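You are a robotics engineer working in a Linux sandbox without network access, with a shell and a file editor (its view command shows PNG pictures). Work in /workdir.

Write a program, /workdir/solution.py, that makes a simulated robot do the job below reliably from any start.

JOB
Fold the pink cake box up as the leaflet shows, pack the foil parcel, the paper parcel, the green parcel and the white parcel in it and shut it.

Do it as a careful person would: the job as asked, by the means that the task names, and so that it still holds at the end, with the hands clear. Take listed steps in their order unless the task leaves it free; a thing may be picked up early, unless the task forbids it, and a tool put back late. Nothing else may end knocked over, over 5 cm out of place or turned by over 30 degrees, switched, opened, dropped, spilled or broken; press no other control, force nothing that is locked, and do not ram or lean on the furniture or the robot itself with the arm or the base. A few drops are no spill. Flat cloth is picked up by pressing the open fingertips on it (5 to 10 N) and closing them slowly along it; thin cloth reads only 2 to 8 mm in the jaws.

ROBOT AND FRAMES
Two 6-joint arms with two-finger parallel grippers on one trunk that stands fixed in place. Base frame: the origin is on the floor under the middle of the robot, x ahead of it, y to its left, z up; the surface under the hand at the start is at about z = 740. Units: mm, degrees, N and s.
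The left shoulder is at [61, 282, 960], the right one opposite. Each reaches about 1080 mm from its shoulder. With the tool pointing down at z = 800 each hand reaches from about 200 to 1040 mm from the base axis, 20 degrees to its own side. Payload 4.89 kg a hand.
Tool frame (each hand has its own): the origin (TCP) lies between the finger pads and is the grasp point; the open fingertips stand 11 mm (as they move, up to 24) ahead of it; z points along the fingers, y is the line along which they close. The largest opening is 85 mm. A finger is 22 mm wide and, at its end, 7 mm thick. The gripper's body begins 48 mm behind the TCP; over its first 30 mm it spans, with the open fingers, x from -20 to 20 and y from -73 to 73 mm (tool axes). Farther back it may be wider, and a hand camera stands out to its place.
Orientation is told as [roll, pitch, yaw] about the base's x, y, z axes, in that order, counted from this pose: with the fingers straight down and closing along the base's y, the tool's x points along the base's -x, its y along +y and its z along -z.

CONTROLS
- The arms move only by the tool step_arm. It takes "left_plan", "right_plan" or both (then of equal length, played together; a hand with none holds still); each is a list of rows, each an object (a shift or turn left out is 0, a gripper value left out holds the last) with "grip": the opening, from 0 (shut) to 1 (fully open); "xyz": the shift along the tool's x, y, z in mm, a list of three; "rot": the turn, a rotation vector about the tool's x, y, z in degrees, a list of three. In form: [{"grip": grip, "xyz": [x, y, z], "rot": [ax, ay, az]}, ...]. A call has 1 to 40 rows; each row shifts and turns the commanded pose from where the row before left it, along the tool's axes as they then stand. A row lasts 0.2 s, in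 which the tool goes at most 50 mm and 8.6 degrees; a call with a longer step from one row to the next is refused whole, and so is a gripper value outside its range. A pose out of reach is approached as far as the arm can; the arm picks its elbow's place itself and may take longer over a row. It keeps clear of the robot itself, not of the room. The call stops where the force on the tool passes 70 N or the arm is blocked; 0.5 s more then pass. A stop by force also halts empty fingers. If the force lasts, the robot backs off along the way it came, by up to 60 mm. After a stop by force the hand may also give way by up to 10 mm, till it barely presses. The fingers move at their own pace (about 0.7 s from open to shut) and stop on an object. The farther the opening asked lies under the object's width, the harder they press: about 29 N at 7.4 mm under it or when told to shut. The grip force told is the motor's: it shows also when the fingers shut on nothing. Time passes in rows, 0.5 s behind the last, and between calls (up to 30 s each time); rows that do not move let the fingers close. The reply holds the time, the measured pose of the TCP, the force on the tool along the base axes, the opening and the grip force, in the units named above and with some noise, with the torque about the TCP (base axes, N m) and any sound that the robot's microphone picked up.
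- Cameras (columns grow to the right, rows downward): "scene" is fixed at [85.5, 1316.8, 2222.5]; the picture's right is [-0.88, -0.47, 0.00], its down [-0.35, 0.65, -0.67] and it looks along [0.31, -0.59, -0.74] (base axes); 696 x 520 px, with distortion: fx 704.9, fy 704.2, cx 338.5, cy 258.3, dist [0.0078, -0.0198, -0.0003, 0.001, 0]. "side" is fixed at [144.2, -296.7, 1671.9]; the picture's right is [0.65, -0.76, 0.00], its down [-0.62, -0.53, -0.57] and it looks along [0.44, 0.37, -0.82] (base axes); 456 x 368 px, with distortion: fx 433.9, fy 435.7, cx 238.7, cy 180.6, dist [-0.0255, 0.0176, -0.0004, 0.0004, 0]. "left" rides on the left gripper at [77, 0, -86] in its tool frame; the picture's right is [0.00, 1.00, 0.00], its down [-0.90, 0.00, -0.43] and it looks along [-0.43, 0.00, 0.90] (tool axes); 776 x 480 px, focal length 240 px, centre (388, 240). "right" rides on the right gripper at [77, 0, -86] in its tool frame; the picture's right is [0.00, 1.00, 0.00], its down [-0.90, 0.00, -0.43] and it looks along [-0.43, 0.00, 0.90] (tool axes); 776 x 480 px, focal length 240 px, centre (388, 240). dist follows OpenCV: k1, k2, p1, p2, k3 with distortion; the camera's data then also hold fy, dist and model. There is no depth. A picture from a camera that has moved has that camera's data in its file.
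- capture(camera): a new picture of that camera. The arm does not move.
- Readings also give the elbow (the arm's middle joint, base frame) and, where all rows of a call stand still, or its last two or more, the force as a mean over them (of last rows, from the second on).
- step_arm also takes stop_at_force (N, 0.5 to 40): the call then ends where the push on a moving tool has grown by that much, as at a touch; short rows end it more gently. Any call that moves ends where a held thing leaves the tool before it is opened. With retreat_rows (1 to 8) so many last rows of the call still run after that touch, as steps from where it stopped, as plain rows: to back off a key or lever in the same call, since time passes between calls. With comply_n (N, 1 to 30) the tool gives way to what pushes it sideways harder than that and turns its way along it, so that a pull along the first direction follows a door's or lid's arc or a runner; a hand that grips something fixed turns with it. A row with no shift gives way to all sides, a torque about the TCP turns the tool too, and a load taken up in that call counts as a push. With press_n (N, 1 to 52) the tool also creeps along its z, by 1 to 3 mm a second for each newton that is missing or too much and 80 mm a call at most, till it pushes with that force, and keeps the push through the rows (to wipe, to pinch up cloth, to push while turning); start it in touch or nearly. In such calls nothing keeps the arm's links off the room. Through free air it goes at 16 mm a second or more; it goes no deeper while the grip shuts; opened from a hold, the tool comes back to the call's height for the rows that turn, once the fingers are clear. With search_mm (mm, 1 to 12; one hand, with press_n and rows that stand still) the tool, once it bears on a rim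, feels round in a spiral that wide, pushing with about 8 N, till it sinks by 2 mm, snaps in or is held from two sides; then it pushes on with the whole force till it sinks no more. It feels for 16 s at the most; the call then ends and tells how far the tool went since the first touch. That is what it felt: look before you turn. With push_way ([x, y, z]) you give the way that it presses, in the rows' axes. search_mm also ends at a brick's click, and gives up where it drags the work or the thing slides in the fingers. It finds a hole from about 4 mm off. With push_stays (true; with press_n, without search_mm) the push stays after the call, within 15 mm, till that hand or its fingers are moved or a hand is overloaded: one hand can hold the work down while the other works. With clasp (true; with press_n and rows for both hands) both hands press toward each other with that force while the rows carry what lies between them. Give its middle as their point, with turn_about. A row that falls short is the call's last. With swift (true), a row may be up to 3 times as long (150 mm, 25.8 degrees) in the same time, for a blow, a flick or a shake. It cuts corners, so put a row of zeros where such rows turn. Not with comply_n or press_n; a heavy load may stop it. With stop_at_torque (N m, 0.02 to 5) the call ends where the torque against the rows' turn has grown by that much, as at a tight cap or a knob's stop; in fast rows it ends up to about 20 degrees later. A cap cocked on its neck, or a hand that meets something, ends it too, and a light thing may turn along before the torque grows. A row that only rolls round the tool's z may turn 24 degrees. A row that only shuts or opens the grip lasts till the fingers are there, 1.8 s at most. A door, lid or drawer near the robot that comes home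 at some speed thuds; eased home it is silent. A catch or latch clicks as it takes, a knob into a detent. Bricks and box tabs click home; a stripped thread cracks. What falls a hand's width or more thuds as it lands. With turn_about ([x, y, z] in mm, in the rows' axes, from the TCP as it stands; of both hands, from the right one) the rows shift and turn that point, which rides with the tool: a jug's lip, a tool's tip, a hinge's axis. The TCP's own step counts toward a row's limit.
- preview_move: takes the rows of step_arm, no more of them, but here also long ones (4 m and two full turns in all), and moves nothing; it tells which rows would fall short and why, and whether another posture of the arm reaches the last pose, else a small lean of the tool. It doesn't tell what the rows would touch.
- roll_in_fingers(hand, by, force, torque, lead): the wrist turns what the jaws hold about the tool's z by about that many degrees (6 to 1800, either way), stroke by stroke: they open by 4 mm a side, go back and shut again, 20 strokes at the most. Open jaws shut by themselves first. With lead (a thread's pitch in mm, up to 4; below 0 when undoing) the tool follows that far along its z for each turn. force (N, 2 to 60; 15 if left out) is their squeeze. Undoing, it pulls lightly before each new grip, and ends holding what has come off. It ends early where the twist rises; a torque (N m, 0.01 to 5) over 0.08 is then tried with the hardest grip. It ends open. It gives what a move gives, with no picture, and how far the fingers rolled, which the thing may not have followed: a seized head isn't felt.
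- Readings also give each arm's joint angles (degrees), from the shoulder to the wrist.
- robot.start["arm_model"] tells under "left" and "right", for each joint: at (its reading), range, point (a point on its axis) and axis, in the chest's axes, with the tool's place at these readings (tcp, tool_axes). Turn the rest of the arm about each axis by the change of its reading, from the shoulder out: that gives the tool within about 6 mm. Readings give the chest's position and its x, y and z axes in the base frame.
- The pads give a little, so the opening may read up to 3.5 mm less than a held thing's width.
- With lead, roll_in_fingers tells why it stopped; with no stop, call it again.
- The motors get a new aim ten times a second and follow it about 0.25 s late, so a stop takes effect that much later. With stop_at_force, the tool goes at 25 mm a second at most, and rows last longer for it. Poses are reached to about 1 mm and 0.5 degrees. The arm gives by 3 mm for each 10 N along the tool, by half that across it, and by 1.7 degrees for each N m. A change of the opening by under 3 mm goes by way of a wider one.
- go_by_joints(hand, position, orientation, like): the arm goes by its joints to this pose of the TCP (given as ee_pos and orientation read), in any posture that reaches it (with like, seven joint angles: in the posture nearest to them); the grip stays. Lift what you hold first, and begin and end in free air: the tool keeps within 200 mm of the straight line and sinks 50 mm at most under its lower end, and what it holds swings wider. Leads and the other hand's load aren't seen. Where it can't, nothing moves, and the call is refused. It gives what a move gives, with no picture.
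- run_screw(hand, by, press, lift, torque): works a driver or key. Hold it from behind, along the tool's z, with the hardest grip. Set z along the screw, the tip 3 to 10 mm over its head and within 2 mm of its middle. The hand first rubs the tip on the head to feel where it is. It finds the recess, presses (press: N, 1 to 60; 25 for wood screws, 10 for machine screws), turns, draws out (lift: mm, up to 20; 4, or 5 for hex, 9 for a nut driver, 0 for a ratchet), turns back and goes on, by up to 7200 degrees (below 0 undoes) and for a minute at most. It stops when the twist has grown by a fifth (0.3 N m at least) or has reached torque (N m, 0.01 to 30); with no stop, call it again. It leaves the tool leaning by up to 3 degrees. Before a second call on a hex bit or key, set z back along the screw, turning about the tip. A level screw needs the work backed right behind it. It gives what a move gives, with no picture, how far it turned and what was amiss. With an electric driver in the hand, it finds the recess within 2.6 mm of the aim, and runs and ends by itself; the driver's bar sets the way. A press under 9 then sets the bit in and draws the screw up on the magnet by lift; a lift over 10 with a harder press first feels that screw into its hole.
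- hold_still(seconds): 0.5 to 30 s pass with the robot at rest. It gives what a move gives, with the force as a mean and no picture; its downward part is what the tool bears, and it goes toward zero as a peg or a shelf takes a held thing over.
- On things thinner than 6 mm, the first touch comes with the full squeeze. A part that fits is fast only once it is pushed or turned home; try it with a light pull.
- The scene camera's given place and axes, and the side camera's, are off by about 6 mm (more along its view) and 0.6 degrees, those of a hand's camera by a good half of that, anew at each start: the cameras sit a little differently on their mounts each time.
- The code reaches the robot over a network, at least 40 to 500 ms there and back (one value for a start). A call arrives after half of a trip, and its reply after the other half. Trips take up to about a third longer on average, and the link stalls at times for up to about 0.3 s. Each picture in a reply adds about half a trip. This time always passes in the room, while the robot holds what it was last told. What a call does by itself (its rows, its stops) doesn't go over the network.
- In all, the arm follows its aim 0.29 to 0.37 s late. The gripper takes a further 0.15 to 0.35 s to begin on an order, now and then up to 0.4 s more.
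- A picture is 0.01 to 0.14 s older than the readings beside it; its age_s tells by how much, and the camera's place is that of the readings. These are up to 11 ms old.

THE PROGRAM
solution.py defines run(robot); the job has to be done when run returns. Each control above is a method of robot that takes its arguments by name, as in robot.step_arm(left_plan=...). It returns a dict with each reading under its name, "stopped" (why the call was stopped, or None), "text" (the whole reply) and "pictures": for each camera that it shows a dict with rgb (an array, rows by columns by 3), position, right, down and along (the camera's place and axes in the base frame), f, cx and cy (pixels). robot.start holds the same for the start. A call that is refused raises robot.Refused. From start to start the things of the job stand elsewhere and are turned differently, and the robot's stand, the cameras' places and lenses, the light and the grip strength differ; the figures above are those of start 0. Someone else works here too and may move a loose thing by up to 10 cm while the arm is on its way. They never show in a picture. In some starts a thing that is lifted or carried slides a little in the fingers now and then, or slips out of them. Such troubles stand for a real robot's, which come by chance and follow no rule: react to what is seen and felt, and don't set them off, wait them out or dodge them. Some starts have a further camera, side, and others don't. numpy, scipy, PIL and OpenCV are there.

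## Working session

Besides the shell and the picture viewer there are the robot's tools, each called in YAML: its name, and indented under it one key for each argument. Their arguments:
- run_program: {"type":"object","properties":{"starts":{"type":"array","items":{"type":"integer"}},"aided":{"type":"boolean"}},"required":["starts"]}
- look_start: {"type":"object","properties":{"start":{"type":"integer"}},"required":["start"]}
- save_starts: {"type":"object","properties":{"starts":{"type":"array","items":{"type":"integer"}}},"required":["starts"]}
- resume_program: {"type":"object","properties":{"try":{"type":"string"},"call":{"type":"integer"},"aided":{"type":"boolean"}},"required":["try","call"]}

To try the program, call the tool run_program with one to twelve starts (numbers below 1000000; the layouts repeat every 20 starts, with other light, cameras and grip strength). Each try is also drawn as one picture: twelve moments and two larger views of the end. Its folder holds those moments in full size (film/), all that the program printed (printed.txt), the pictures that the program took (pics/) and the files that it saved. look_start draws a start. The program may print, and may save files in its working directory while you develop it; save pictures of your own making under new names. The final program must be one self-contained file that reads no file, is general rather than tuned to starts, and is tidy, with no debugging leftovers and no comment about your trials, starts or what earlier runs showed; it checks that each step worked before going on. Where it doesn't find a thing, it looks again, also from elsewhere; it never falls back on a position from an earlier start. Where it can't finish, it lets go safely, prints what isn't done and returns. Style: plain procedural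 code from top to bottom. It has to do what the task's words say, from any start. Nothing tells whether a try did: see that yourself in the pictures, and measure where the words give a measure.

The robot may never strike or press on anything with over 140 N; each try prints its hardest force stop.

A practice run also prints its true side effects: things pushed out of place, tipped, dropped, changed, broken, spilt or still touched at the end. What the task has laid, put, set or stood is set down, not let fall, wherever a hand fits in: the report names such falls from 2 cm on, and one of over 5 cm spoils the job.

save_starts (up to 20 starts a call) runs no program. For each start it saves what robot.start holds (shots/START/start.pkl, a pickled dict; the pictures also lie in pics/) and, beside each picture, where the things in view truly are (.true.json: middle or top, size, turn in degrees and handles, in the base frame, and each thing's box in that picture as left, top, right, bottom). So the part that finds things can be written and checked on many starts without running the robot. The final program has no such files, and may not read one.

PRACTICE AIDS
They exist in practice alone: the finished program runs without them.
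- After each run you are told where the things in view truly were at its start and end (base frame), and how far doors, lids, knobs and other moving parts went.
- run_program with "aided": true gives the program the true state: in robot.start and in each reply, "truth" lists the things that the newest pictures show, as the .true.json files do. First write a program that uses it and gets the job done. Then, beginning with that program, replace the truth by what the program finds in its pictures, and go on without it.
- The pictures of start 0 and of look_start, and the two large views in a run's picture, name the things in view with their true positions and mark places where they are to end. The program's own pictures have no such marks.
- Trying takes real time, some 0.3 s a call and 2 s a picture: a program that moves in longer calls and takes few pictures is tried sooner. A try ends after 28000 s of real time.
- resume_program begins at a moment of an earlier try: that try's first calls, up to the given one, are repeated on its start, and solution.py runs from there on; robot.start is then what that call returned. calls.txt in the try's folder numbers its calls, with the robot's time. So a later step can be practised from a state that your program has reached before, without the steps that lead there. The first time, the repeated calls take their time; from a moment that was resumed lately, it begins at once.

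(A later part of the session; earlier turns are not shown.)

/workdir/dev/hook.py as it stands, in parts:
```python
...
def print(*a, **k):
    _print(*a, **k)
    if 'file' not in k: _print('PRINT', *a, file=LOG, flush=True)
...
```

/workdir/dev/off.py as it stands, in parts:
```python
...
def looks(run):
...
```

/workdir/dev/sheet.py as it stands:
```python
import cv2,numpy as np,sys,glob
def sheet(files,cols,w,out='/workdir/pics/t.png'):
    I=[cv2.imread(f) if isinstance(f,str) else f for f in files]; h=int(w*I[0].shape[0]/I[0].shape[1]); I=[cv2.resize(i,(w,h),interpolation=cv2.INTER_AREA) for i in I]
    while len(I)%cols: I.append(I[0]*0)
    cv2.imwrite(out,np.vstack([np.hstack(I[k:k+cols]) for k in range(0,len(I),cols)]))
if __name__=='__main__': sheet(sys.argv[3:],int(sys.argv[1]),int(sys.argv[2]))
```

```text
truly, parts that move: pink cake box back wall turns from 90 (shut) to 0 (open) degrees: -0 at the start, -0.1 to 156.7 on the way, 84.6 at the end; pink cake box left back ear turns from 90 (shut) to 0 (open) degrees: 0 at the start, -30 to 139.1 on the way, 89.5 at the end; pink cake box left outer wall turns from 90 (shut) to 0 (open) degrees: 0 at the start, -0.1 to 90.9 on the way, 89.5 at the end; pink cake box lid turns from 90 (shut) to 0 (open) degrees: 0 at the start, -55.1 to 1.7 on the way, -29.6 at the end; pink cake box front wall turns from 90 (shut) to 0 (open) degrees: 0 at the start, 0 to 149.8 on the way, 84.8 at the end; pink cake box left wall top turns from 90 (shut) to 0 (open) degrees: 0 at the start, -0.7 to 90.9 on the way, 86.8 at the end; pink cake box right back ear turns from 90 (shut) to 0 (open) degrees: 0 at the start, -55.1 to 139.4 on the way, 89.5 at the end; pink cake box right outer wall turns from 90 (shut) to 0 (open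) degrees: 0 at the start, -0.5 to 90.4 on the way, 89.6 at the end
While trying to pack the foil parcel: the right hand was stopped: stopped in row 4 (right hand): the held thing left the tool; the commanded pose is now the measured one
While trying to pack the foil parcel: the parcel came down on something
While trying to pack the green parcel: the fingers came down on something
While trying to pack the green parcel: the fingers came down on something
While trying to pack the green parcel: the fingers came down on something
While trying to pack the green parcel: the fingers came down on something
Not done, nor what follows it: pack the green parcel

start 25: the program ran to its end; ended at 1778 s after 521 calls; force stops 0; side effects: none; picture: runs/044_start25/film.png
truly, at the start (base frame, mm): pink cake box middle [451.0, 199.0, 741.0], turned -91.0 degrees; foil parcel middle [745.0, -232.0, 754.0], turned 65.0 degrees; pink cake box inside top [455.0, 199.0, 742.0], turned -91.0 degrees; paper parcel middle [688.0, -208.0, 754.0], turned 64.0 degrees; green parcel middle [632.0, -183.0, 754.0], turned 63.0 degrees; white parcel middle [575.0, -159.0, 754.0], turned 62.0 degrees; serving tray middle [660.0, -195.0, 745.0], turned 64.0 degrees; pink cake box lid middle [646.0, 196.0, 741.0], turned to 0.0 degrees (shut 90.0, open 0.0); pink cake box back wall middle [550.0, 197.0, 741.0], turned to -0.0 degrees (shut 90.0, open 0.0); pink cake box left lid wing middle [651.0, 318.0, 741.0], turned to 0.0 degrees (shut 90.0, open 0.0); pink cake box tuck flap middle [740.0, 194.0, 741.0], turned to -0.0 degrees (shut 90.0, open 0.0); pink cake box right lid wing middle [646.0, 74.0, 741.0], turned to 0.0 degrees (shut 90.0, open 0.0); pink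 cake box left back ear middle [550.0, 331.0, 741.0], turned to 0.0 degrees (shut 90.0, open 0.0); pink cake box right back ear middle [546.0, 64.0, 741.0], turned to 0.0 degrees (shut 90.0, open 0.0); blue dish cloth middle [640.0, -498.0, 759.0], its own corners [[735.0, -559.0, 743.0], [688.0, -467.0, 742.0], [603.0, -407.0, 741.0], [598.0, -608.0, 742.0]], 26% lying open; pink cake box left outer wall middle [454.0, 337.0, 741.0], turned to 0.0 degrees (shut 90.0, open 0.0)
truly, at the end (base frame, mm): pink cake box middle [464.0, 149.0, 741.0], turned -81.0 degrees; foil parcel middle [454.0, 221.0, 752.0], turned 10.0 degrees; pink cake box inside top [468.0, 150.0, 742.0], turned -81.0 degrees; paper parcel middle [481.0, 74.0, 752.0], turned 9.0 degrees; green parcel middle [460.0, 185.0, 752.0], turned 10.0 degrees; white parcel middle [472.0, 129.0, 752.0], turned 10.0 degrees; pink cake box right lid wing middle [475.0, 51.0, 819.0], turned to 88.3 degrees (shut 90.0, open 0.0); pink cake box right wall top middle [481.0, 47.0, 805.0], turned to 85.6 degrees (shut 90.0, open 0.0); pink cake box tuck flap middle [390.0, 137.0, 871.0], turned to 34.3 degrees (shut 90.0, open 0.0); pink cake box right front ear middle [445.0, 41.0, 771.0], turned to 89.6 degrees (shut 90.0, open 0.0); pink cake box right outer wall middle [481.0, 45.0, 773.0], turned to 89.6 degrees (shut 90.0, open 0.0); pink cake box right inner wall middle [480.0, 50.0, 774.0], turned to 93.8 degrees (shut 90.0, open 0.0); pink cake box right back ear middle [516.0, 53.0, 771.0], turned to 89.6 degrees (shut 90.0, open 0.0); serving tray middle [660.0, -195.0, 745.0], turned 64.0 degrees; pink cake box lid middle [473.0, 151.0, 839.0], turned to 57.5 degrees (shut 90.0, open 0.0)
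truly, parts that move: pink cake box lid turns from 90 (shut) to 0 (open) degrees: 0 at the start, -53.5 to 87.8 on the way, 57.5 at the end; pink cake box back wall turns from 90 (shut) to 0 (open) degrees: -0 at the start, -0.1 to 155.5 on the way, 91.2 at the end; pink cake box left lid wing turns from 90 (shut) to 0 (open) degrees: 0 at the start, 0 to 147.8 on the way, 88.4 at the end; pink cake box tuck flap turns from 90 (shut) to 0 (open) degrees: -0 at the start, -13.8 to 103.2 on the way, 34.3 at the end; pink cake box right lid wing turns from 90 (shut) to 0 (open) degrees: 0 at the start, 0 to 146.4 on the way, 88.3 at the end; pink cake box left back ear turns from 90 (shut) to 0 (open) degrees: 0 at the start, -27.4 to 139.7 on the way, 89.6 at the end; pink cake box right back ear turns from 90 (shut) to 0 (open) degrees: 0 at the start, -50.9 to 137.7 on the way, 89.6 at the end; pink cake box left outer wall turns from 90 (shut) to 0 (open) degrees: 0 at the start, -0.2 to 90.7 on the way, 89.6 at the end
Not done, nor what follows it: shut the lid

start 26: the program ran to its end; ended at 1476 s after 452 calls; force stops 0; side effects: none; picture: runs/044_start26/film.png
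truly, at the start (base frame, mm): pink cake box middle [550.0, 264.0, 741.0], turned -74.0 degrees; foil parcel middle [712.0, -103.0, 754.0], turned 132.0 degrees; pink cake box inside top [554.0, 265.0, 742.0], turned -74.0 degrees; paper parcel middle [668.0, -146.0, 754.0], turned 131.0 degrees; green parcel middle [623.0, -189.0, 754.0], turned 130.0 degrees; white parcel middle [578.0, -232.0, 754.0], turned 129.0 degrees; pink cake box front wall middle [457.0, 237.0, 741.0], turned to 0.0 degrees (shut 90.0, open 0.0); pink cake box back wall middle [645.0, 292.0, 741.0], turned to -0.0 degrees (shut 90.0, open 0.0); pink cake box right outer wall middle [589.0, 132.0, 741.0], turned to 0.0 degrees (shut 90.0, open 0.0); serving tray middle [645.0, -167.0, 745.0], turned 131.0 degrees; pink cake box left outer wall middle [512.0, 397.0, 741.0], turned to 0.0 degrees (shut 90.0, open 0.0); blue dish cloth middle [740.0, -497.0, 759.0], its own corners [[835.0, -558.0, 743.0], [788.0, -466.0, 742.0], [703.0, -406.0, 741.0], [699.0, -608.0, 742.0]], 26% lying open; pink cake box right front ear middle [495.0, 109.0, 741.0], turned to -0.0 degrees (shut 90.0, open 0.0); pink cake box right wall top middle [599.0, 99.0, 741.0], turned to 0.0 degrees (shut 90.0, open 0.0); pink cake box right back ear middle [680.0, 164.0, 741.0], turned to 0.0 degrees (shut 90.0, open 0.0); pink cake box left front ear middle [420.0, 365.0, 741.0], turned to -0.0 degrees (shut 90.0, open 0.0)
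truly, at the end (base frame, mm): pink cake box middle [472.0, 149.0, 741.0], turned -80.0 degrees; foil parcel middle [463.0, 222.0, 752.0], turned -168.0 degrees; pink cake box inside top [476.0, 150.0, 742.0], turned -80.0 degrees; paper parcel middle [488.0, 74.0, 752.0], turned -170.0 degrees; green parcel middle [470.0, 187.0, 752.0], turned -168.0 degrees; white parcel middle [479.0, 130.0, 752.0], turned -169.0 degrees; pink cake box right wall top middle [491.0, 47.0, 805.0], turned to 82.2 degrees (shut 90.0, open 0.0); pink cake box right front ear middle [453.0, 40.0, 774.0], turned to 89.6 degrees (shut 90.0, open 0.0); pink cake box right lid wing middle [488.0, 53.0, 778.0], turned to 90.1 degrees (shut 90.0, open 0.0); pink cake box right outer wall middle [492.0, 45.0, 773.0], turned to 89.6 degrees (shut 90.0, open 0.0); pink cake box right inner wall middle [491.0, 50.0, 774.0], turned to 97.1 degrees (shut 90.0, open 0.0); serving tray middle [645.0, -167.0, 745.0], turned 131.0 degrees; pink cake box right back ear middle [526.0, 54.0, 771.0], turned to 89.6 degrees (shut 90.0, open 0.0); pink cake box lid middle [472.0, 149.0, 803.0], turned to 90.6 degrees (shut 90.0, open 0.0)
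truly, parts that move: pink cake box front wall turns from 90 (shut) to 0 (open) degrees: 0 at the start, 0 to 149 on the way, 84.7 at the end; pink cake box back wall turns from 90 (shut) to 0 (open) degrees: -0 at the start, -0.1 to 154.9 on the way, 91.2 at the end; pink cake box right outer wall turns from 90 (shut) to 0 (open) degrees: 0 at the start, -0.1 to 90.4 on the way, 89.6 at the end; pink cake box left outer wall turns from 90 (shut) to 0 (open) degrees: 0 at the start, -0.1 to 90.4 on the way, 89.6 at the end; pink cake box right front ear turns from 90 (shut) to 0 (open) degrees: -0 at the start, -19.4 to 143.1 on the way, 89.6 at the end; pink cake box right wall top turns from 90 (shut) to 0 (open) degrees: 0 at the start, -0.5 to 87.6 on the way, 82.2 at the end; pink cake box right back ear turns from 90 (shut) to 0 (open) degrees: 0 at the start, -48.5 to 140 on the way, 89.6 at the end; pink cake box left front ear turns from 90 (shut) to 0 (open) degrees: -0 at the start, -19.4 to 141.9 on the way, 89.6 at the end
The box is folded, packed and shut.

start 27: the program ran to its end; ended at 1484 s after 454 calls; force stops 0; side effects: none; picture: runs/044_start27/film.png
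truly, at the start (base frame, mm): pink cake box middle [567.0, 245.0, 741.0], turned 8.0 degrees; foil parcel middle [554.0, -30.0, 754.0], turned 179.0 degrees; pink cake box inside top [566.0, 249.0, 742.0], turned 8.0 degrees; paper parcel middle [555.0, -92.0, 754.0], turned 178.0 degrees; green parcel middle [556.0, -154.0, 754.0], turned 177.0 degrees; white parcel middle [558.0, -216.0, 754.0], turned 176.0 degrees; blue dish cloth middle [640.0, -398.0, 759.0], its own corners [[735.0, -459.0, 743.0], [688.0, -367.0, 742.0], [603.0, -307.0, 741.0], [598.0, -508.0, 742.0]], 26% lying open; pink cake box right outer wall middle [703.0, 265.0, 741.0], turned to 0.0 degrees (shut 90.0, open 0.0); pink cake box right back ear middle [684.0, 360.0, 741.0], turned to 0.0 degrees (shut 90.0, open 0.0); pink cake box back wall middle [552.0, 342.0, 741.0], turned to -0.0 degrees (shut 90.0, open 0.0); pink cake box right wall top middle [737.0, 270.0, 741.0], turned to 0.0 degrees (shut 90.0, open 0.0); serving tray middle [555.0, -123.0, 745.0], turned 178.0 degrees; pink cake box right inner wall middle [771.0, 275.0, 741.0], turned to 0.0 degrees (shut 90.0, open 0.0); pink cake box right front ear middle [712.0, 169.0, 741.0], turned to -0.0 degrees (shut 90.0, open 0.0); pink cake box front wall middle [581.0, 149.0, 741.0], turned to 0.0 degrees (shut 90.0, open 0.0); pink cake box right lid wing middle [659.0, 458.0, 741.0], turned to 0.0 degrees (shut 90.0, open 0.0)
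truly, at the end (base frame, mm): pink cake box middle [454.0, 154.0, 741.0], turned -79.0 degrees; pink cake box inside top [458.0, 154.0, 742.0], turned -79.0 degrees; paper parcel middle [473.0, 79.0, 752.0], turned -170.0 degrees; green parcel middle [448.0, 191.0, 752.0], turned -168.0 degrees; white parcel middle [463.0, 134.0, 752.0], turned -169.0 degrees; pink cake box right wall top middle [474.0, 52.0, 805.0], turned to 85.5 degrees (shut 90.0, open 0.0); serving tray middle [555.0, -123.0, 745.0], turned 178.0 degrees; pink cake box right front ear middle [435.0, 44.0, 774.0], turned to 89.6 degrees (shut 90.0, open 0.0); pink cake box right lid wing middle [471.0, 57.0, 778.0], turned to 89.1 degrees (shut 90.0, open 0.0); pink cake box right outer wall middle [474.0, 49.0, 773.0], turned to 89.6 degrees (shut 90.0, open 0.0); pink cake box right inner wall middle [473.0, 54.0, 774.0], turned to 93.9 degrees (shut 90.0, open 0.0); red tea towel middle [408.0, -402.0, 758.0], its own corners [[400.0, -503.0, 741.0], [349.0, -390.0, 743.0], [368.0, -303.0, 745.0], [514.0, -394.0, 741.0]], 21% lying open; pink cake box right back ear middle [509.0, 59.0, 771.0], turned to 89.6 degrees (shut 90.0, open 0.0); pink cake box lid middle [454.0, 154.0, 803.0], turned to 90.6 degrees (shut 90.0, open 0.0); cake box leaflet middle [795.0, 615.0, 873.0], turned -74.0 degrees
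truly, parts that move: pink cake box right outer wall turns from 90 (shut) to 0 (open) degrees: 0 at the start, -0.4 to 90.3 on the way, 89.6 at the end; pink cake box right back ear turns from 90 (shut) to 0 (open) degrees: 0 at the start, -50.8 to 138.1 on the way, 89.6 at the end; pink cake box back wall turns from 90 (shut) to 0 (open) degrees: -0 at the start, -0.1 to 155.5 on the way, 91.2 at the end; pink cake box right wall top turns from 90 (shut) to 0 (open) degrees: 0 at the start, -0.6 to 91.2 on the way, 85.5 at the end; pink cake box right inner wall turns from 90 (shut) to 0 (open) degrees: 0 at the start, 0 to 124 on the way, 93.9 at the end; pink cake box right front ear turns from 90 (shut) to 0 (open) degrees: -0 at the start, -18.7 to 141.8 on the way, 89.6 at the end; pink cake box front wall turns from 90 (shut) to 0 (open) degrees: 0 at the start, 0 to 148.7 on the way, 84.7 at the end; pink cake box right lid wing turns from 90 (shut) to 0 (open) degrees: 0 at the start, 0 to 147.2 on the way, 89.1 at the end
The box is folded, packed and shut.

start 31: the program ran to its end; ended at 1644 s after 476 calls; force stops 0; side effects: none; picture: runs/044_start31/film.png
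truly, at the start (base frame, mm): pink cake box middle [482.0, 299.0, 741.0], turned -103.0 degrees; foil parcel middle [565.0, -64.0, 754.0], turned 171.0 degrees; pink cake box inside top [486.0, 298.0, 742.0], turned -103.0 degrees; paper parcel middle [557.0, -126.0, 754.0], turned 170.0 degrees; green parcel middle [549.0, -187.0, 754.0], turned 169.0 degrees; white parcel middle [541.0, -249.0, 754.0], turned 168.0 degrees; pink cake box left lid wing middle [701.0, 375.0, 741.0], turned to 0.0 degrees (shut 90.0, open 0.0); pink cake box left back ear middle [605.0, 408.0, 741.0], turned to 0.0 degrees (shut 90.0, open 0.0); pink cake box lid middle [672.0, 256.0, 741.0], turned to 0.0 degrees (shut 90.0, open 0.0); pink cake box back wall middle [578.0, 277.0, 741.0], turned to -0.0 degrees (shut 90.0, open 0.0); pink cake box left outer wall middle [512.0, 433.0, 741.0], turned to 0.0 degrees (shut 90.0, open 0.0); pink cake box tuck flap middle [764.0, 236.0, 741.0], turned to -0.0 degrees (shut 90.0, open 0.0); pink cake box left wall top middle [519.0, 467.0, 741.0], turned to 0.0 degrees (shut 90.0, open 0.0); serving tray middle [552.0, -156.0, 745.0], turned 170.0 degrees; pink cake box left inner wall middle [527.0, 500.0, 741.0], turned to 0.0 degrees (shut 90.0, open 0.0); pink cake box right lid wing middle [648.0, 137.0, 741.0], turned to 0.0 degrees (shut 90.0, open 0.0)
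truly, at the end (base frame, mm): pink cake box middle [456.0, 156.0, 741.0], turned -79.0 degrees; foil parcel middle [443.0, 229.0, 752.0], turned -168.0 degrees; pink cake box inside top [460.0, 157.0, 742.0], turned -79.0 degrees; paper parcel middle [474.0, 82.0, 752.0], turned -170.0 degrees; green parcel middle [450.0, 195.0, 752.0], turned -168.0 degrees; white parcel middle [464.0, 137.0, 752.0], turned -168.0 degrees; serving tray middle [552.0, -156.0, 745.0], turned 170.0 degrees; pink cake box right wall top middle [476.0, 54.0, 805.0], turned to 86.5 degrees (shut 90.0, open 0.0); pink cake box right front ear middle [438.0, 47.0, 774.0], turned to 89.6 degrees (shut 90.0, open 0.0); pink cake box right outer wall middle [477.0, 52.0, 773.0], turned to 89.6 degrees (shut 90.0, open 0.0); pink cake box right lid wing middle [474.0, 60.0, 778.0], turned to 89.6 degrees (shut 90.0, open 0.0); pink cake box right inner wall middle [476.0, 57.0, 774.0], turned to 92.8 degrees (shut 90.0, open 0.0); pink cake box right back ear middle [511.0, 61.0, 771.0], turned to 89.6 degrees (shut 90.0, open 0.0); red tea towel middle [458.0, -452.0, 758.0], its own corners [[450.0, -553.0, 741.0], [399.0, -440.0, 743.0], [418.0, -353.0, 745.0], [564.0, -444.0, 741.0]], 21% lying open; pink cake box lid middle [456.0, 156.0, 803.0], turned to 90.6 degrees (shut 90.0, open 0.0)
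truly, parts that move: pink cake box left lid wing turns from 90 (shut) to 0 (open) degrees: 0 at the start, 0 to 150.1 on the way, 89.6 at the end; pink cake box left back ear turns from 90 (shut) to 0 (open) degrees: 0 at the start, -30.8 to 138.7 on the way, 89.6 at the end; pink cake box lid turns from 90 (shut) to 0 (open) degrees: 0 at the start, -55.4 to 90.6 on the way, 90.6 at the end; pink cake box back wall turns from 90 (shut) to 0 (open) degrees: -0 at the start, -0.1 to 157 on the way, 91.2 at the end; pink cake box left outer wall turns from 90 (shut) to 0 (open) degrees: 0 at the start, -0.1 to 90.4 on the way, 89.6 at the end; pink cake box tuck flap turns from 90 (shut) to 0 (open) degrees: -0 at the start, -22.4 to 114.4 on the way, 88.9 at the end; pink cake box left wall top turns from 90 (shut) to 0 (open) degrees: 0 at the start, -0.6 to 92.2 on the way, 88.7 at the end; pink cake box left inner wall turns from 90 (shut) to 0 (open) degrees: 0 at the start, 0 to 132 on the way, 90.5 at the end
The box is folded, packed and shut.

start 35: the program ran to its end; ended at 1529 s after 493 calls; force stops 0; side effects: none; picture: runs/044_start35/film.png
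truly, at the start (base frame, mm): pink cake box middle [450.0, 220.0, 741.0], turned -111.0 degrees; foil parcel middle [384.0, -255.0, 754.0], turned -13.0 degrees; pink cake box inside top [453.0, 219.0, 742.0], turned -111.0 degrees; paper parcel middle [396.0, -195.0, 754.0], turned -14.0 degrees; green parcel middle [407.0, -134.0, 754.0], turned -15.0 degrees; white parcel middle [419.0, -73.0, 754.0], turned -16.0 degrees; blue dish cloth middle [590.0, -448.0, 759.0], its own corners [[685.0, -509.0, 743.0], [638.0, -417.0, 742.0], [553.0, -357.0, 741.0], [548.0, -558.0, 742.0]], 26% lying open; pink cake box left lid wing middle [677.0, 264.0, 741.0], turned to 0.0 degrees (shut 90.0, open 0.0); pink cake box left back ear middle [587.0, 310.0, 741.0], turned to 0.0 degrees (shut 90.0, open 0.0); pink cake box lid middle [632.0, 151.0, 741.0], turned to 0.0 degrees (shut 90.0, open 0.0); pink cake box back wall middle [541.0, 185.0, 741.0], turned to -0.0 degrees (shut 90.0, open 0.0); pink cake box tuck flap middle [719.0, 117.0, 741.0], turned to -0.0 degrees (shut 90.0, open 0.0); serving tray middle [402.0, -164.0, 745.0], turned -14.0 degrees; pink cake box left outer wall middle [499.0, 349.0, 741.0], turned to 0.0 degrees (shut 90.0, open 0.0); pink cake box left wall top middle [511.0, 381.0, 741.0], turned to 0.0 degrees (shut 90.0, open 0.0); pink cake box left inner wall middle [523.0, 413.0, 741.0], turned to 0.0 degrees (shut 90.0, open 0.0)
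truly, at the end (base frame, mm): pink cake box middle [482.0, 155.0, 741.0], turned -79.0 degrees; foil parcel middle [469.0, 228.0, 752.0], turned 13.0 degrees; pink cake box inside top [486.0, 156.0, 742.0], turned -79.0 degrees; paper parcel middle [498.0, 81.0, 752.0], turned 11.0 degrees; green parcel middle [480.0, 194.0, 752.0], turned 13.0 degrees; white parcel middle [492.0, 136.0, 752.0], turned 12.0 degrees; serving tray middle [402.0, -164.0, 745.0], turned -14.0 degrees; pink cake box right wall top middle [501.0, 53.0, 805.0], turned to 82.0 degrees (shut 90.0, open 0.0); pink cake box right front ear middle [463.0, 46.0, 774.0], turned to 89.6 degrees (shut 90.0, open 0.0); pink cake box right lid wing middle [499.0, 59.0, 778.0], turned to 89.1 degrees (shut 90.0, open 0.0); pink cake box right outer wall middle [502.0, 51.0, 773.0], turned to 89.6 degrees (shut 90.0, open 0.0); pink cake box right inner wall middle [501.0, 56.0, 774.0], turned to 97.3 degrees (shut 90.0, open 0.0); cake box leaflet middle [747.0, 630.0, 873.0], turned -79.0 degrees; pink cake box right back ear middle [536.0, 60.0, 771.0], turned to 89.6 degrees (shut 90.0, open 0.0); red tea towel middle [358.0, -452.0, 758.0], its own corners [[350.0, -553.0, 741.0], [299.0, -440.0, 743.0], [318.0, -353.0, 745.0], [464.0, -444.0, 741.0]], 21% lying open; pink cake box lid middle [481.0, 155.0, 803.0], turned to 90.6 degrees (shut 90.0, open 0.0)
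truly, parts that move: pink cake box left lid wing turns from 90 (shut) to 0 (open) degrees: 0 at the start, 0 to 145.4 on the way, 89.1 at the end; pink cake box left back ear turns from 90 (shut) to 0 (open) degrees: 0 at the start, -30.6 to 140.6 on the way, 89.6 at the end; pink cake box lid turns from 90 (shut) to 0 (open) degrees: 0 at the start, -55.4 to 90.6 on the way, 90.6 at the end; pink cake box back wall turns from 90 (shut) to 0 (open) degrees: -0 at the start, -0.1 to 156.9 on the way, 91.2 at the end; pink cake box tuck flap turns from 90 (shut) to 0 (open) degrees: -0 at the start, -16.7 to 124.2 on the way, 88.9 at the end; pink cake box left outer wall turns from 90 (shut) to 0 (open) degrees: 0 at the start, -0.1 to 90.4 on the way, 89.6 at the end; pink cake box left wall top turns from 90 (shut) to 0 (open) degrees: 0 at the start, -0.6 to 90.9 on the way, 86.8 at the end; pink cake box left inner wall turns from 90 (shut) to 0 (open) degrees: 0 at the start, 0 to 131.5 on the way, 92.5 at the end
The box is folded, packed and shut.

start 36: the program ran to its end; ended at 1401 s after 452 calls; force stops 0; side effects: none; picture: runs/044_start36/film.png
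truly, at the start (base frame, mm): pink cake box middle [555.0, 188.0, 741.0], turned 13.0 degrees; foil parcel middle [527.0, -174.0, 754.0], turned -78.0 degrees; pink cake box inside top [555.0, 191.0, 742.0], turned 13.0 degrees; paper parcel middle [587.0, -160.0, 754.0], turned -79.0 degrees; green parcel middle [648.0, -145.0, 754.0], turned -80.0 degrees; white parcel middle [708.0, -131.0, 754.0], turned -81.0 degrees; pink cake box back wall middle [534.0, 283.0, 741.0], turned to -0.0 degrees (shut 90.0, open 0.0); pink cake box right back ear middle [664.0, 311.0, 741.0], turned to 0.0 degrees (shut 90.0, open 0.0); pink cake box right outer wall middle [690.0, 218.0, 741.0], turned to 0.0 degrees (shut 90.0, open 0.0); pink cake box right wall top middle [724.0, 225.0, 741.0], turned to 0.0 degrees (shut 90.0, open 0.0); pink cake box front wall middle [577.0, 92.0, 741.0], turned to 0.0 degrees (shut 90.0, open 0.0); pink cake box lid middle [513.0, 378.0, 741.0], turned to 0.0 degrees (shut 90.0, open 0.0); pink cake box right front ear middle [706.0, 122.0, 741.0], turned to -0.0 degrees (shut 90.0, open 0.0); pink cake box right inner wall middle [757.0, 233.0, 741.0], turned to 0.0 degrees (shut 90.0, open 0.0); pink cake box right lid wing middle [631.0, 407.0, 741.0], turned to 0.0 degrees (shut 90.0, open 0.0); pink cake box left back ear middle [404.0, 253.0, 741.0], turned to 0.0 degrees (shut 90.0, open 0.0)
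truly, at the end (base frame, mm): pink cake box middle [458.0, 152.0, 741.0], turned -79.0 degrees; foil parcel middle [448.0, 223.0, 752.0], turned -167.0 degrees; pink cake box inside top [462.0, 153.0, 742.0], turned -79.0 degrees; paper parcel middle [478.0, 77.0, 752.0], turned -170.0 degrees; green parcel middle [459.0, 189.0, 752.0], turned -167.0 degrees; white parcel middle [465.0, 131.0, 752.0], turned -169.0 degrees; pink cake box right wall top middle [478.0, 50.0, 805.0], turned to 85.0 degrees (shut 90.0, open 0.0); pink cake box right front ear middle [439.0, 43.0, 774.0], turned to 89.6 degrees (shut 90.0, open 0.0); pink cake box right outer wall middle [478.0, 48.0, 773.0], turned to 89.6 degrees (shut 90.0, open 0.0); serving tray middle [618.0, -153.0, 745.0], turned -79.0 degrees; pink cake box right lid wing middle [475.0, 56.0, 778.0], turned to 90.1 degrees (shut 90.0, open 0.0); pink cake box right inner wall middle [477.0, 53.0, 774.0], turned to 94.4 degrees (shut 90.0, open 0.0); pink cake box right back ear middle [513.0, 57.0, 771.0], turned to 89.6 degrees (shut 90.0, open 0.0); pink cake box lid middle [458.0, 152.0, 803.0], turned to 90.6 degrees (shut 90.0, open 0.0)
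truly, parts that move: pink cake box back wall turns from 90 (shut) to 0 (open) degrees: -0 at the start, -0.1 to 156 on the way, 91.2 at the end; pink cake box right back ear turns from 90 (shut) to 0 (open) degrees: 0 at the start, -52.5 to 139.1 on the way, 89.6 at the end; pink cake box right outer wall turns from 90 (shut) to 0 (open) degrees: 0 at the start, -0.2 to 90.5 on the way, 89.6 at the end; pink cake box right wall top turns from 90 (shut) to 0 (open) degrees: 0 at the start, -0.7 to 91 on the way, 85 at the end; pink cake box front wall turns from 90 (shut) to 0 (open) degrees: 0 at the start, 0 to 148.9 on the way, 84.9 at the end; pink cake box lid turns from 90 (shut) to 0 (open) degrees: 0 at the start, -55.6 to 90.6 on the way, 90.6 at the end; pink cake box right front ear turns from 90 (shut) to 0 (open) degrees: -0 at the start, -19.3 to 141.3 on the way, 89.6 at the end; pink cake box right inner wall turns from 90 (shut) to 0 (open) degrees: 0 at the start, 0 to 126.3 on the way, 94.4 at the end
The box is folded, packed and shut.

start 39: the program ran to its end; ended at 1541 s after 474 calls; force stops 0; side effects: none; picture: runs/044_start39/film.png
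truly, at the start (base frame, mm): pink cake box middle [558.0, 260.0, 741.0], turned -116.0 degrees; foil parcel middle [597.0, -117.0, 754.0], turned -144.0 degrees; pink cake box inside top [561.0, 258.0, 742.0], turned -116.0 degrees; paper parcel middle [635.0, -166.0, 754.0], turned -145.0 degrees; green parcel middle [672.0, -215.0, 754.0], turned -146.0 degrees; white parcel middle [710.0, -265.0, 754.0], turned -148.0 degrees; pink cake box back wall middle [645.0, 216.0, 741.0], turned to -0.0 degrees (shut 90.0, open 0.0); pink cake box right back ear middle [585.0, 98.0, 741.0], turned to 0.0 degrees (shut 90.0, open 0.0); pink cake box lid middle [732.0, 173.0, 741.0], turned to 0.0 degrees (shut 90.0, open 0.0); serving tray middle [653.0, -191.0, 745.0], turned -145.0 degrees; pink cake box right outer wall middle [496.0, 136.0, 741.0], turned to 0.0 degrees (shut 90.0, open 0.0); pink cake box right lid wing middle [680.0, 63.0, 741.0], turned to 0.0 degrees (shut 90.0, open 0.0); pink cake box left back ear middle [703.0, 336.0, 741.0], turned to 0.0 degrees (shut 90.0, open 0.0); pink cake box right wall top middle [481.0, 106.0, 741.0], turned to 0.0 degrees (shut 90.0, open 0.0); pink cake box left lid wing middle [788.0, 281.0, 741.0], turned to 0.0 degrees (shut 90.0, open 0.0); pink cake box left outer wall middle [619.0, 384.0, 741.0], turned to 0.0 degrees (shut 90.0, open 0.0)
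truly, at the end (base frame, mm): pink cake box middle [464.0, 157.0, 741.0], turned -79.0 degrees; pink cake box inside top [468.0, 158.0, 742.0], turned -79.0 degrees; paper parcel middle [482.0, 83.0, 752.0], turned -168.0 degrees; pink cake box right wall top middle [485.0, 55.0, 805.0], turned to 83.5 degrees (shut 90.0, open 0.0); pink cake box right front ear middle [446.0, 48.0, 774.0], turned to 89.6 degrees (shut 90.0, open 0.0); pink cake box right outer wall middle [485.0, 53.0, 773.0], turned to 89.6 degrees (shut 90.0, open 0.0); pink cake box right lid wing middle [482.0, 61.0, 778.0], turned to 90.0 degrees (shut 90.0, open 0.0); pink cake box right inner wall middle [484.0, 58.0, 774.0], turned to 95.8 degrees (shut 90.0, open 0.0); pink cake box right back ear middle [520.0, 62.0, 771.0], turned to 89.6 degrees (shut 90.0, open 0.0); serving tray middle [653.0, -191.0, 745.0], turned -145.0 degrees; pink cake box lid middle [464.0, 157.0, 803.0], turned to 90.6 degrees (shut 90.0, open 0.0)
truly, parts that move: pink cake box back wall turns from 90 (shut) to 0 (open) degrees: -0 at the start, -0.1 to 156.4 on the way, 91.2 at the end; pink cake box right back ear turns from 90 (shut) to 0 (open) degrees: 0 at the start, -54.1 to 140.4 on the way, 89.6 at the end; pink cake box lid turns from 90 (shut) to 0 (open) degrees: 0 at the start, -55.2 to 90.6 on the way, 90.6 at the end; pink cake box right outer wall turns from 90 (shut) to 0 (open) degrees: 0 at the start, -0.3 to 90.4 on the way, 89.6 at the end; pink cake box right lid wing turns from 90 (shut) to 0 (open) degrees: 0 at the start, 0 to 151 on the way, 90 at the end; pink cake box left back ear turns from 90 (shut) to 0 (open) degrees: 0 at the start, -29.9 to 139.6 on the way, 89.6 at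 the end; pink cake box right wall top turns from 90 (shut) to 0 (open) degrees: 0 at the start, -0.6 to 89.7 on the way, 83.5 at the end; pink cake box left lid wing turns from 90 (shut) to 0 (open) degrees: 0 at the start, 0 to 150.3 on the way, 89.7 at the end
While trying to pack the white parcel: the parcel is not between the fingers
The box is folded, packed and shut.

start 33: the program ran to its end; ended at 1477 s after 482 calls; force stops 1, the hardest at 70 N; side effects: none; picture: runs/044_start33/film.png
truly, at the start (base frame, mm): pink cake box middle [422.0, 107.0, 741.0], turned -124.0 degrees; foil parcel middle [492.0, -184.0, 756.0], turned -96.0 degrees; pink cake box inside top [426.0, 105.0, 742.0], turned -124.0 degrees; paper parcel middle [554.0, -188.0, 756.0], turned -97.0 degrees; green parcel middle [616.0, -193.0, 755.0], turned -98.0 degrees; white parcel middle [678.0, -197.0, 755.0], turned -99.0 degrees; pink cake box left back ear middle [577.0, 163.0, 741.0], turned to -0.0 degrees (shut 90.0, open 0.0); pink cake box left outer wall middle [500.0, 221.0, 741.0], turned to -0.0 degrees (shut 90.0, open 0.0); pink cake box back wall middle [503.0, 52.0, 741.0], turned to 0.0 degrees (shut 90.0, open 0.0); pink cake box left wall top middle [519.0, 250.0, 741.0], turned to 0.0 degrees (shut 90.0, open 0.0); pink cake box left lid wing middle [654.0, 97.0, 741.0], turned to -0.0 degrees (shut 90.0, open 0.0); pink cake box left inner wall middle [538.0, 278.0, 741.0], turned to 0.0 degrees (shut 90.0, open 0.0); pink cake box lid middle [583.0, -2.0, 741.0], turned to -0.1 degrees (shut 90.0, open 0.0); blue dish cloth middle [590.0, -547.0, 759.0], its own corners [[685.0, -608.0, 743.0], [638.0, -516.0, 742.0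], [553.0, -456.0, 741.0], [549.0, -658.0, 742.0]], 26% lying open; pink cake box left front ear middle [417.0, 272.0, 741.0], turned to -0.0 degrees (shut 90.0, open 0.0); pink cake box front wall middle [341.0, 162.0, 741.0], turned to -0.0 degrees (shut 90.0, open 0.0)
truly, at the end (base frame, mm): pink cake box middle [450.0, 153.0, 741.0], turned -78.0 degrees; foil parcel middle [433.0, 225.0, 752.0], turned -166.0 degrees; pink cake box inside top [454.0, 154.0, 742.0], turned -78.0 degrees; paper parcel middle [471.0, 79.0, 752.0], turned -168.0 degrees; green parcel middle [444.0, 192.0, 752.0], turned -166.0 degrees; white parcel middle [458.0, 134.0, 752.0], turned -167.0 degrees; pink cake box right wall top middle [472.0, 52.0, 805.0], turned to 85.1 degrees (shut 90.0, open 0.0); serving tray middle [585.0, -191.0, 745.0], turned -97.0 degrees; pink cake box right front ear middle [434.0, 44.0, 774.0], turned to 89.6 degrees (shut 90.0, open 0.0); pink cake box right lid wing middle [469.0, 58.0, 778.0], turned to 89.1 degrees (shut 90.0, open 0.0); pink cake box right outer wall middle [473.0, 50.0, 773.0], turned to 89.6 degrees (shut 90.0, open 0.0); pink cake box right inner wall middle [472.0, 55.0, 774.0], turned to 94.3 degrees (shut 90.0, open 0.0); pink cake box right back ear middle [507.0, 60.0, 771.0], turned to 89.6 degrees (shut 90.0, open 0.0); pink cake box lid middle [450.0, 153.0, 803.0], turned to 90.6 degrees (shut 90.0, open 0.0)
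truly, parts that move: pink cake box left back ear turns from 90 (shut) to 0 (open) degrees: -0 at the start, -32.9 to 138.9 on the way, 89.6 at the end; pink cake box left outer wall turns from 90 (shut) to 0 (open) degrees: -0 at the start, -0.1 to 90.4 on the way, 89.6 at the end; pink cake box back wall turns from 90 (shut) to 0 (open) degrees: 0 at the start, -0.1 to 157.9 on the way, 91.2 at the end; pink cake box left wall top turns from 90 (shut) to 0 (open) degrees: 0 at the start, -0.6 to 88.4 on the way, 84.1 at the end; pink cake box left lid wing turns from 90 (shut) to 0 (open) degrees: -0 at the start, -0.3 to 146.7 on the way, 89.1 at the end; pink cake box left inner wall turns from 90 (shut) to 0 (open) degrees: 0 at the start, 0 to 130 on the way, 95 at the end; pink cake box lid turns from 90 (shut) to 0 (open) degrees: -0.1 at the start, -57.5 to 90.6 on the way, 90.6 at the end; pink cake box left front ear turns from 90 (shut) to 0 (open) degrees: -0 at the start, -19.4 to 141.5 on the way, 89.6 at the end
While trying to slide the blank clear: the left hand was stopped: stopped in row 29 (right hand): the force on the tool passed its limit at 70 N (the readings are from after the stop); the commanded pose is now the measured one
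The box is folded, packed and shut.

start 10: the program ran to its end; ended at 1450 s after 466 calls; force stops 0; side effects: none; picture: runs/044_start10/film.png
truly, at the start (base frame, mm): pink cake box middle [551.0, 243.0, 741.0], turned 35.0 degrees; foil parcel middle [584.0, -204.0, 754.0], turned -6.0 degrees; pink cake box inside top [549.0, 247.0, 742.0], turned 35.0 degrees; paper parcel middle [589.0, -143.0, 754.0], turned -7.0 degrees; green parcel middle [593.0, -81.0, 754.0], turned -8.0 degrees; white parcel middle [598.0, -19.0, 754.0], turned -9.0 degrees; serving tray middle [591.0, -112.0, 745.0], turned -7.0 degrees; pink cake box back wall middle [495.0, 324.0, 741.0], turned to -0.0 degrees (shut 90.0, open 0.0); pink cake box left outer wall middle [438.0, 165.0, 741.0], turned to 0.0 degrees (shut 90.0, open 0.0); pink cake box left back ear middle [387.0, 247.0, 741.0], turned to 0.0 degrees (shut 90.0, open 0.0); pink cake box front wall middle [607.0, 163.0, 741.0], turned to 0.0 degrees (shut 90.0, open 0.0); pink cake box left wall top middle [409.0, 145.0, 741.0], turned to 0.0 degrees (shut 90.0, open 0.0); pink cake box left front ear middle [497.0, 88.0, 741.0], turned to -0.0 degrees (shut 90.0, open 0.0); pink cake box left inner wall middle [382.0, 126.0, 741.0], turned to 0.0 degrees (shut 90.0, open 0.0); pink cake box right outer wall middle [664.0, 322.0, 741.0], turned to 0.0 degrees (shut 90.0, open 0.0); pink cake box lid middle [440.0, 404.0, 741.0], turned to 0.0 degrees (shut 90.0, open 0.0)
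truly, at the end (base frame, mm): pink cake box middle [465.0, 154.0, 741.0], turned -79.0 degrees; foil parcel middle [455.0, 226.0, 752.0], turned 12.0 degrees; pink cake box inside top [469.0, 155.0, 742.0], turned -79.0 degrees; paper parcel middle [484.0, 79.0, 752.0], turned 11.0 degrees; green parcel middle [462.0, 192.0, 752.0], turned 12.0 degrees; white parcel middle [472.0, 133.0, 752.0], turned 11.0 degrees; pink cake box right wall top middle [485.0, 52.0, 805.0], turned to 85.2 degrees (shut 90.0, open 0.0); serving tray middle [591.0, -112.0, 745.0], turned -7.0 degrees; pink cake box right front ear middle [447.0, 45.0, 774.0], turned to 89.6 degrees (shut 90.0, open 0.0); pink cake box right lid wing middle [482.0, 57.0, 778.0], turned to 89.1 degrees (shut 90.0, open 0.0); pink cake box right outer wall middle [486.0, 50.0, 773.0], turned to 89.6 degrees (shut 90.0, open 0.0); pink cake box right inner wall middle [485.0, 55.0, 774.0], turned to 94.2 degrees (shut 90.0, open 0.0); red tea towel middle [408.0, -402.0, 758.0], its own corners [[400.0, -503.0, 741.0], [349.0, -390.0, 743.0], [368.0, -303.0, 745.0], [514.0, -394.0, 741.0]], 21% lying open; pink cake box right back ear middle [520.0, 59.0, 771.0], turned to 89.6 degrees (shut 90.0, open 0.0); cake box leaflet middle [781.0, 691.0, 873.0], turned -88.0 degrees; pink cake box lid middle [465.0, 154.0, 803.0], turned to 90.6 degrees (shut 90.0, open 0.0)
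truly, parts that move: pink cake box back wall turns from 90 (shut) to 0 (open) degrees: -0 at the start, -0.1 to 157.5 on the way, 91.2 at the end; pink cake box left outer wall turns from 90 (shut) to 0 (open) degrees: 0 at the start, -0.1 to 90.4 on the way, 89.6 at the end; pink cake box left back ear turns from 90 (shut) to 0 (open) degrees: 0 at the start, -32 to 140.2 on the way, 89.6 at the end; pink cake box front wall turns from 90 (shut) to 0 (open) degrees: 0 at the start, 0 to 149 on the way, 84.9 at the end; pink cake box left wall top turns from 90 (shut) to 0 (open) degrees: 0 at the start, -0.5 to 88.7 on the way, 84.3 at the end; pink cake box left front ear turns from 90 (shut) to 0 (open) degrees: -0 at the start, -19.4 to 142.1 on the way, 89.6 at the end; pink cake box left inner wall turns from 90 (shut) to 0 (open) degrees: 0 at the start, 0 to 130.7 on the way, 95 at the end; pink cake box right outer wall turns from 90 (shut) to 0 (open) degrees: 0 at the start, -0.1 to 90.4 on the way, 89.6 at the end
While trying to pack the green parcel: the fingers came down on something
The box is folded, packed and shut.
```

```bash
cd /workdir; cp -r src dev/src_044; for s in 23 24; do echo "-- $s"; awk '/pack the foil/,0' runs/044_start$s/log.txt | cut -c1-210 | head -48; done
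```

```text
-- 23
#19 call 323 t1752 s1053 pack the foil parcel 0mm0.2 2mm0.2
  act
325    parcels white:[-0.2  0.3]0 c1.00 paper:[1.  1.7]0 c1.00 green:[0.4 0.3]0 c0.99 foil:[1.6 3.9]1 c0.98
326 r[ 171 -202  121] F[ 0  0 -1] 
327    parcels foil:[0.4 0.2]0 c0.99 paper:[-0.4  0.7]0 c0.98
328 r[ 169 -208   47] F[-1  0  0] w51.0 
329 r[ 169 -208   10] F[-1 -1  0] w51.0 
330 r[ 170 -208    8] F[1 0 1] w35.8 
331 r[ 170 -207   45] F[ 0  0 -1] w35.8 f[ 170 -207   52]-19
332 r[ 1 38 37] F[ 0  0 -1] w35.8 f[ 1 38 44]-0
333 r[ 4 35  6] F[ 0 -1  0] w35.8 TOUCH f[ 4 35 12]-0
334 r[ 4 35  6] F[0 1 0] w40.0 
335 r[  3  35 121] F[0 0 1] w40.0 
336 r[  3  34 198] F[0 0 1] w40.0 
341 == look [466.6 154.6  10. ] err[ 0.7 -1.9  0.1] LID=-32/-31 RWT=90/84 RIW=90/95 RW=94/87 share0.96 cpu0.8 
343    parcels
  act
345    parcels white:[0.3 0.1]-0 c1.00 paper:[1.5 1.5]0 c1.00 green:[0.7 0.2]0 c0.99
346 r[ 115 -385  121] F[1 0 0] 
347    parcels white:[-0.3  1.3]1 c0.99 paper:[-0.   2.4]1 c0.95 green:[-0.1  0.8]0 c0.92
348 r[ 116 -384   48] F[0 1 0] w51.4 
349 r[ 117 -383   10] F[ 0  0 -1] w51.4 
350 r[ 117 -383    8] F[0 0 1] w34.3 
351 r[ 116 -384   45] F[1 0 0] w34.3 w[ 115 -384   51]-22
352 r[ 0 36 39] F[ 0 -1  0] w34.3 w[ 1 36 45]0
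353 r[ 2 35 27] F[ 0 -1  0] w34.3 TOUCH w[ 3 36 33]0
354 r[ 115 -385   32] F[0 0 1] w34.3 f[  32 -156   47]-9 LID=-26 RW=9 w[ 115 -385   38]-22 box[506 -31 798   1]
355 r[ 116 -384    8] F[1 0 1] w34.3 TOUCH f[  31 -161   43]-11 RW=-41 w[ 115 -384   14]-21 box[503 -35 790  -1]
356 r[ 116 -384    8] F[-1  0  0] w40.2 box[502 -32 790   0]
357 r[ 116 -384  118] F[0 0 0] w40.2 f[  37 -159   46]-10 RW=-6 box[510 -32 796   0]
PRINT While trying to pack the foil parcel: the parcel came down on something
358 r[ 114 -384  199] F[ 0 -1  0] w40.2 
374 == look [466.6 154.6  10. ] err[-54.  187.   10.3] LID=-32/-28 RWT=90/84 RIW=90/95 share0.28 cpu12.3 
PRINT Not done, nor what follows it: the box was not found again
end t1936 BW=85 FLAP=57 FW=85 LBE=90 LFE=90 LIW=92 LOW=90 LWT=87 LW=87 LID=-28 RBE=90 RFE=90 RIW=95 ROW=90 RWT=84 RW=-6
-- 24
#19 call 321 t1714 s1053 pack the foil parcel 1mm0.1 2mm0.1
  act
323    parcels paper:[-0.1 -1.5]0 c0.99 white:[ 2.  -1.5]-1 c0.99 foil:[ 0.1 -0.5]0 c0.99 green:[ 1.7 -1.6]0 c0.98
324 r[  20 -281  121] F[0 0 1] 
325    parcels paper:[-0.9  0.3]0 c0.99 green:[-0.2  1.6]-2 c0.80
327    parcels white:[ 0.3 -0.7]0 c1.00 green:[ 0.1 -0.2]0 c1.00 paper:[-1.  -0.7]0 c1.00 foil:[-1.4  1.4]1 c1.00
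328 r[  20 -278  119] F[0 0 0] 
329    parcels paper:[-0.9  0.3]0 c0.98
331    parcels
333    parcels paper:[ 0.1 -1.5]1 c1.00 foil:[0.9 1.1]0 c0.99 white:[ 0.6 -1.8]0 c0.99 green:[ 1.5 -1.1]0 c0.98
334 r[  23 -279  122] F[0 0 0] 
335    parcels paper:[-1.   0.3]0 c0.99 green:[0.4 1. ]0 c0.82
337    parcels white:[ 2.2 -1.6]1 c0.99 paper:[ 0.4 -1.3]1 c0.99 green:[ 2.2 -0.7]1 c0.99 foil:[6.4 4.9]0 c0.82
338 r[  28 -277  124] F[0 0 0] 
339    parcels foil:[-0.   1.2]1 c1.00 paper:[-0.9  0.3]0 c0.99 green:[-3.4  4.8]12 c0.55
340 r[  20 -277   48] F[-1  0  1] w51.2 
341 r[  21 -278   11] F[-1  0  0] w51.2 
342 r[  21 -278    9] F[1 0 0] w35.9 
343 r[  21 -279   45] F[-1  1 -1] w35.9 f[  19 -279   51]27
344 r[ 2 35 39] F[ 0 -1 -1] w35.9 f[ 1 35 45]-0
345 r[ 5 36  7] F[0 1 0] w35.9 TOUCH f[ 3 35 12]-0
346 r[ 5 36  7] F[0 1 0] w39.9 
347 r[  5  37 118] F[0 0 1] w39.9 
348 r[  5  36 198] F[-1  0  0] w39.9 
353 == look [465.7 156.   12.3] err[-0.6 -2.9  0.9] LID=-30/-30 RWT=90/83 RIW=90/96 RW=96/90 share0.95 cpu0.9 
355    parcels
  act
357    parcels white:[ 2.  -1.2]-0 c0.99 paper:[-0.2 -1.2]1 c0.99 green:[ 1.8 -1.3]1 c0.98
358 r[ 110 -446  121] F[ 0 -1  0] 
359    parcels paper:[-1.  -0.9]1 c0.99 white:[0.3 0. ]0 c0.99 green:[0.3 0.1]1 c0.94
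360 r[ 108 -445   47] F[0 0 1] w51.3 
361 r[ 108 -444   10] F[-1 -1  0] w51.3 
362 r[ 108 -444    7] F[0 0 0] w33.8 
363 r[ 108 -444   45] F[ 0  0 -1] w30.0 SLIP 
PRINT While trying to pack the foil parcel: the right hand was stopped: stopped in row 4 (right hand): the held thing left the tool; the commanded pose is now the measured one
364 r[ 108 -445  125] F[-1  0  1] w30.0 
369 == look [465.8 155.8  12.3] err[-0.4 -3.   1. ] LID=-30/-30 RWT=90/83 RIW=90/96 RW=96/90 share0.94 cpu0.9 
371    parcels
  act
373    parcels white:[ 0.7 -0.7]-0 c0.99 paper:[-0.3 -1.5]0 c0.99 green:[ 1.9 -1.4]1 c0.98
374 r[ 110 -449  120] F[-1  0  1] 
375    parcels paper:[-0.5 -1.1]0 c0.99 white:[0.  0.7]-0 c0.99 green:[0.7 0.1]1 c0.94
376 r[ 109 -447   47] F[0 0 0] w50.7 
377 r[ 109 -446   12] F[-1  1  2] w50.7 
378 r[ 108 -447    9] F[ 0  0 -1] w33.9 
379 r[ 109 -446   45] F[-1 -1  0] w33.9 w[ 110 -446   51]23
380 r[ 3 35 37] F[ 1 -1  0] w33.9 w[ 3 35 43]-0
381 r[ 3 34 27] F[1 0 1] w33.9 TOUCH w[ 4 34 33]-0
```

```bash
cd /workdir; cat > /tmp/a.py <<'E'
exec(open('/workdir/dev/off.py').read())
ims=[]
for run,calls in (('044_start23',(343,)),('044_start24',(355,325,329)),('044_start21',None)):
    L=[l for l in looks(run) if l['name']=='parcels']
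    if calls is None: 
        print([ (l['call'],l['args'][1]) for l in L]); calls=[l['call'] for l in L if l['args'][1]==110][:2]
    for l in L:
        if l['call'] in calls:
            im=cv2.imread(l['files'][0]); ims.append(cv2.resize(im[40:340,188:588],(600,450),interpolation=cv2.INTER_CUBIC))
sheet(ims,3,520)
E
python3 /tmp/a.py; awk '/pack the foil/,0' runs/044_start21/log.txt | grep -E "^#|parcels|PRINT" | cut -c1-170
```

```text
[(341, 270), (343, 120), (359, 110), (361, 270), (363, 120), (379, 110), (391, 110), (393, 270), (395, 120), (411, 110), (423, 110), (425, 270), (427, 120), (443, 110), (445, 270), (447, 270), (449, 270), (451, 120), (453, 270), (455, 270), (462, 110)]
#19 call 339 t1807 s1131 pack the foil parcel 0mm0.3 1mm0.0
341    parcels white:[ 1. -1.]0 c1.00 green:[ 2.  -0.5]-0 c0.99 paper:[ 0.8 -0.5]1 c0.99 white:[189.9  20.8]2 c0.94
343    parcels white:[-0.1 -1. ]-0 c0.98 paper:[ 1.1 -1.5]-1 c0.98 green:[ 0.7 -1.7]-0 c0.86
359    parcels white:[ 1.  -0.3]-0 c0.92
#20 call 359 t1862 s1182 pack the paper parcel 0mm0.3 1mm0.3
361    parcels paper:[ 0.7 -0.7]0 c0.99 green:[ 1.6 -0.8]-0 c0.99 foil:[8.6 0.2]-0 c0.98
363    parcels paper:[ 0.3 -0.7]0 c1.00 green:[ 1.1 -2.1]0 c0.91 foil:[1.8 1.1]-0 c0.87
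379    parcels white:[ 1.1 -0.6]-0 c0.95 paper:[0.1 0.7]-0 c0.81
#21 call 379 t1918 s1234 make room in the box 0mm0.3 1mm0.3
391    parcels foil:[-292.7  338.6]-82 c0.91 paper:[0.1 0.6]-1 c0.89
#22 call 391 t1954 s1266 pack the green parcel 0mm0.3 1mm0.4
393    parcels green:[ 1.6 -0.8]-0 c0.99 white:[ 293.4 -338.4]81 c0.78
395    parcels green:[ 0.5 -0.7]-0 c0.95
411    parcels foil:[-293.   338.9]-82 c0.91 paper:[0.  0.8]-1 c0.90 green:[ 0.4 -0.2]-0 c0.78
#23 call 411 t2008 s1319 make room in the box 1mm0.3 1mm0.2
423    parcels paper:[0.6 0.7]-0 c0.90 green:[2.3 0.4]-0 c0.87 foil:[-293.1  343.6]-83 c0.84
#24 call 423 t2045 s1350 pack the white parcel 1mm0.3 1mm0.4
425    parcels white:[ 294.1 -338.5]83 c0.80
427    parcels foil:[1.  0.9]0 c0.99
443    parcels green:[2.2 0.3]-1 c0.90 paper:[0.3 0.7]-1 c0.90 white:[ 0.3 -0. ]-0 c0.83
445    parcels
447    parcels
449    parcels foil:[ 1.3 -0.5]-0 c0.98 foil:[-19.   88.3]-2 c0.90 paper:[ 0.3 -0.1]0 c0.90 green:[ 0.3 -0.5]0 c0.84
451    parcels paper:[-0.8  1.1]-1 c0.87 foil:[-17.8  88.8]-0 c0.75
453    parcels
455    parcels
PRINT While trying to pack the white parcel: the white parcel was not found
462    parcels foil:[1.6 0.5]-0 c0.97 green:[2.6 0.6]-1 c0.91 paper:[0.4 0.7]-1 c0.91 white:[0.6 0. ]-1 c0.82
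#25 call 462 t2155 s1449 shut the lid 1mm0.3 0mm0.1
PRINT The box is folded, packed and shut.
```

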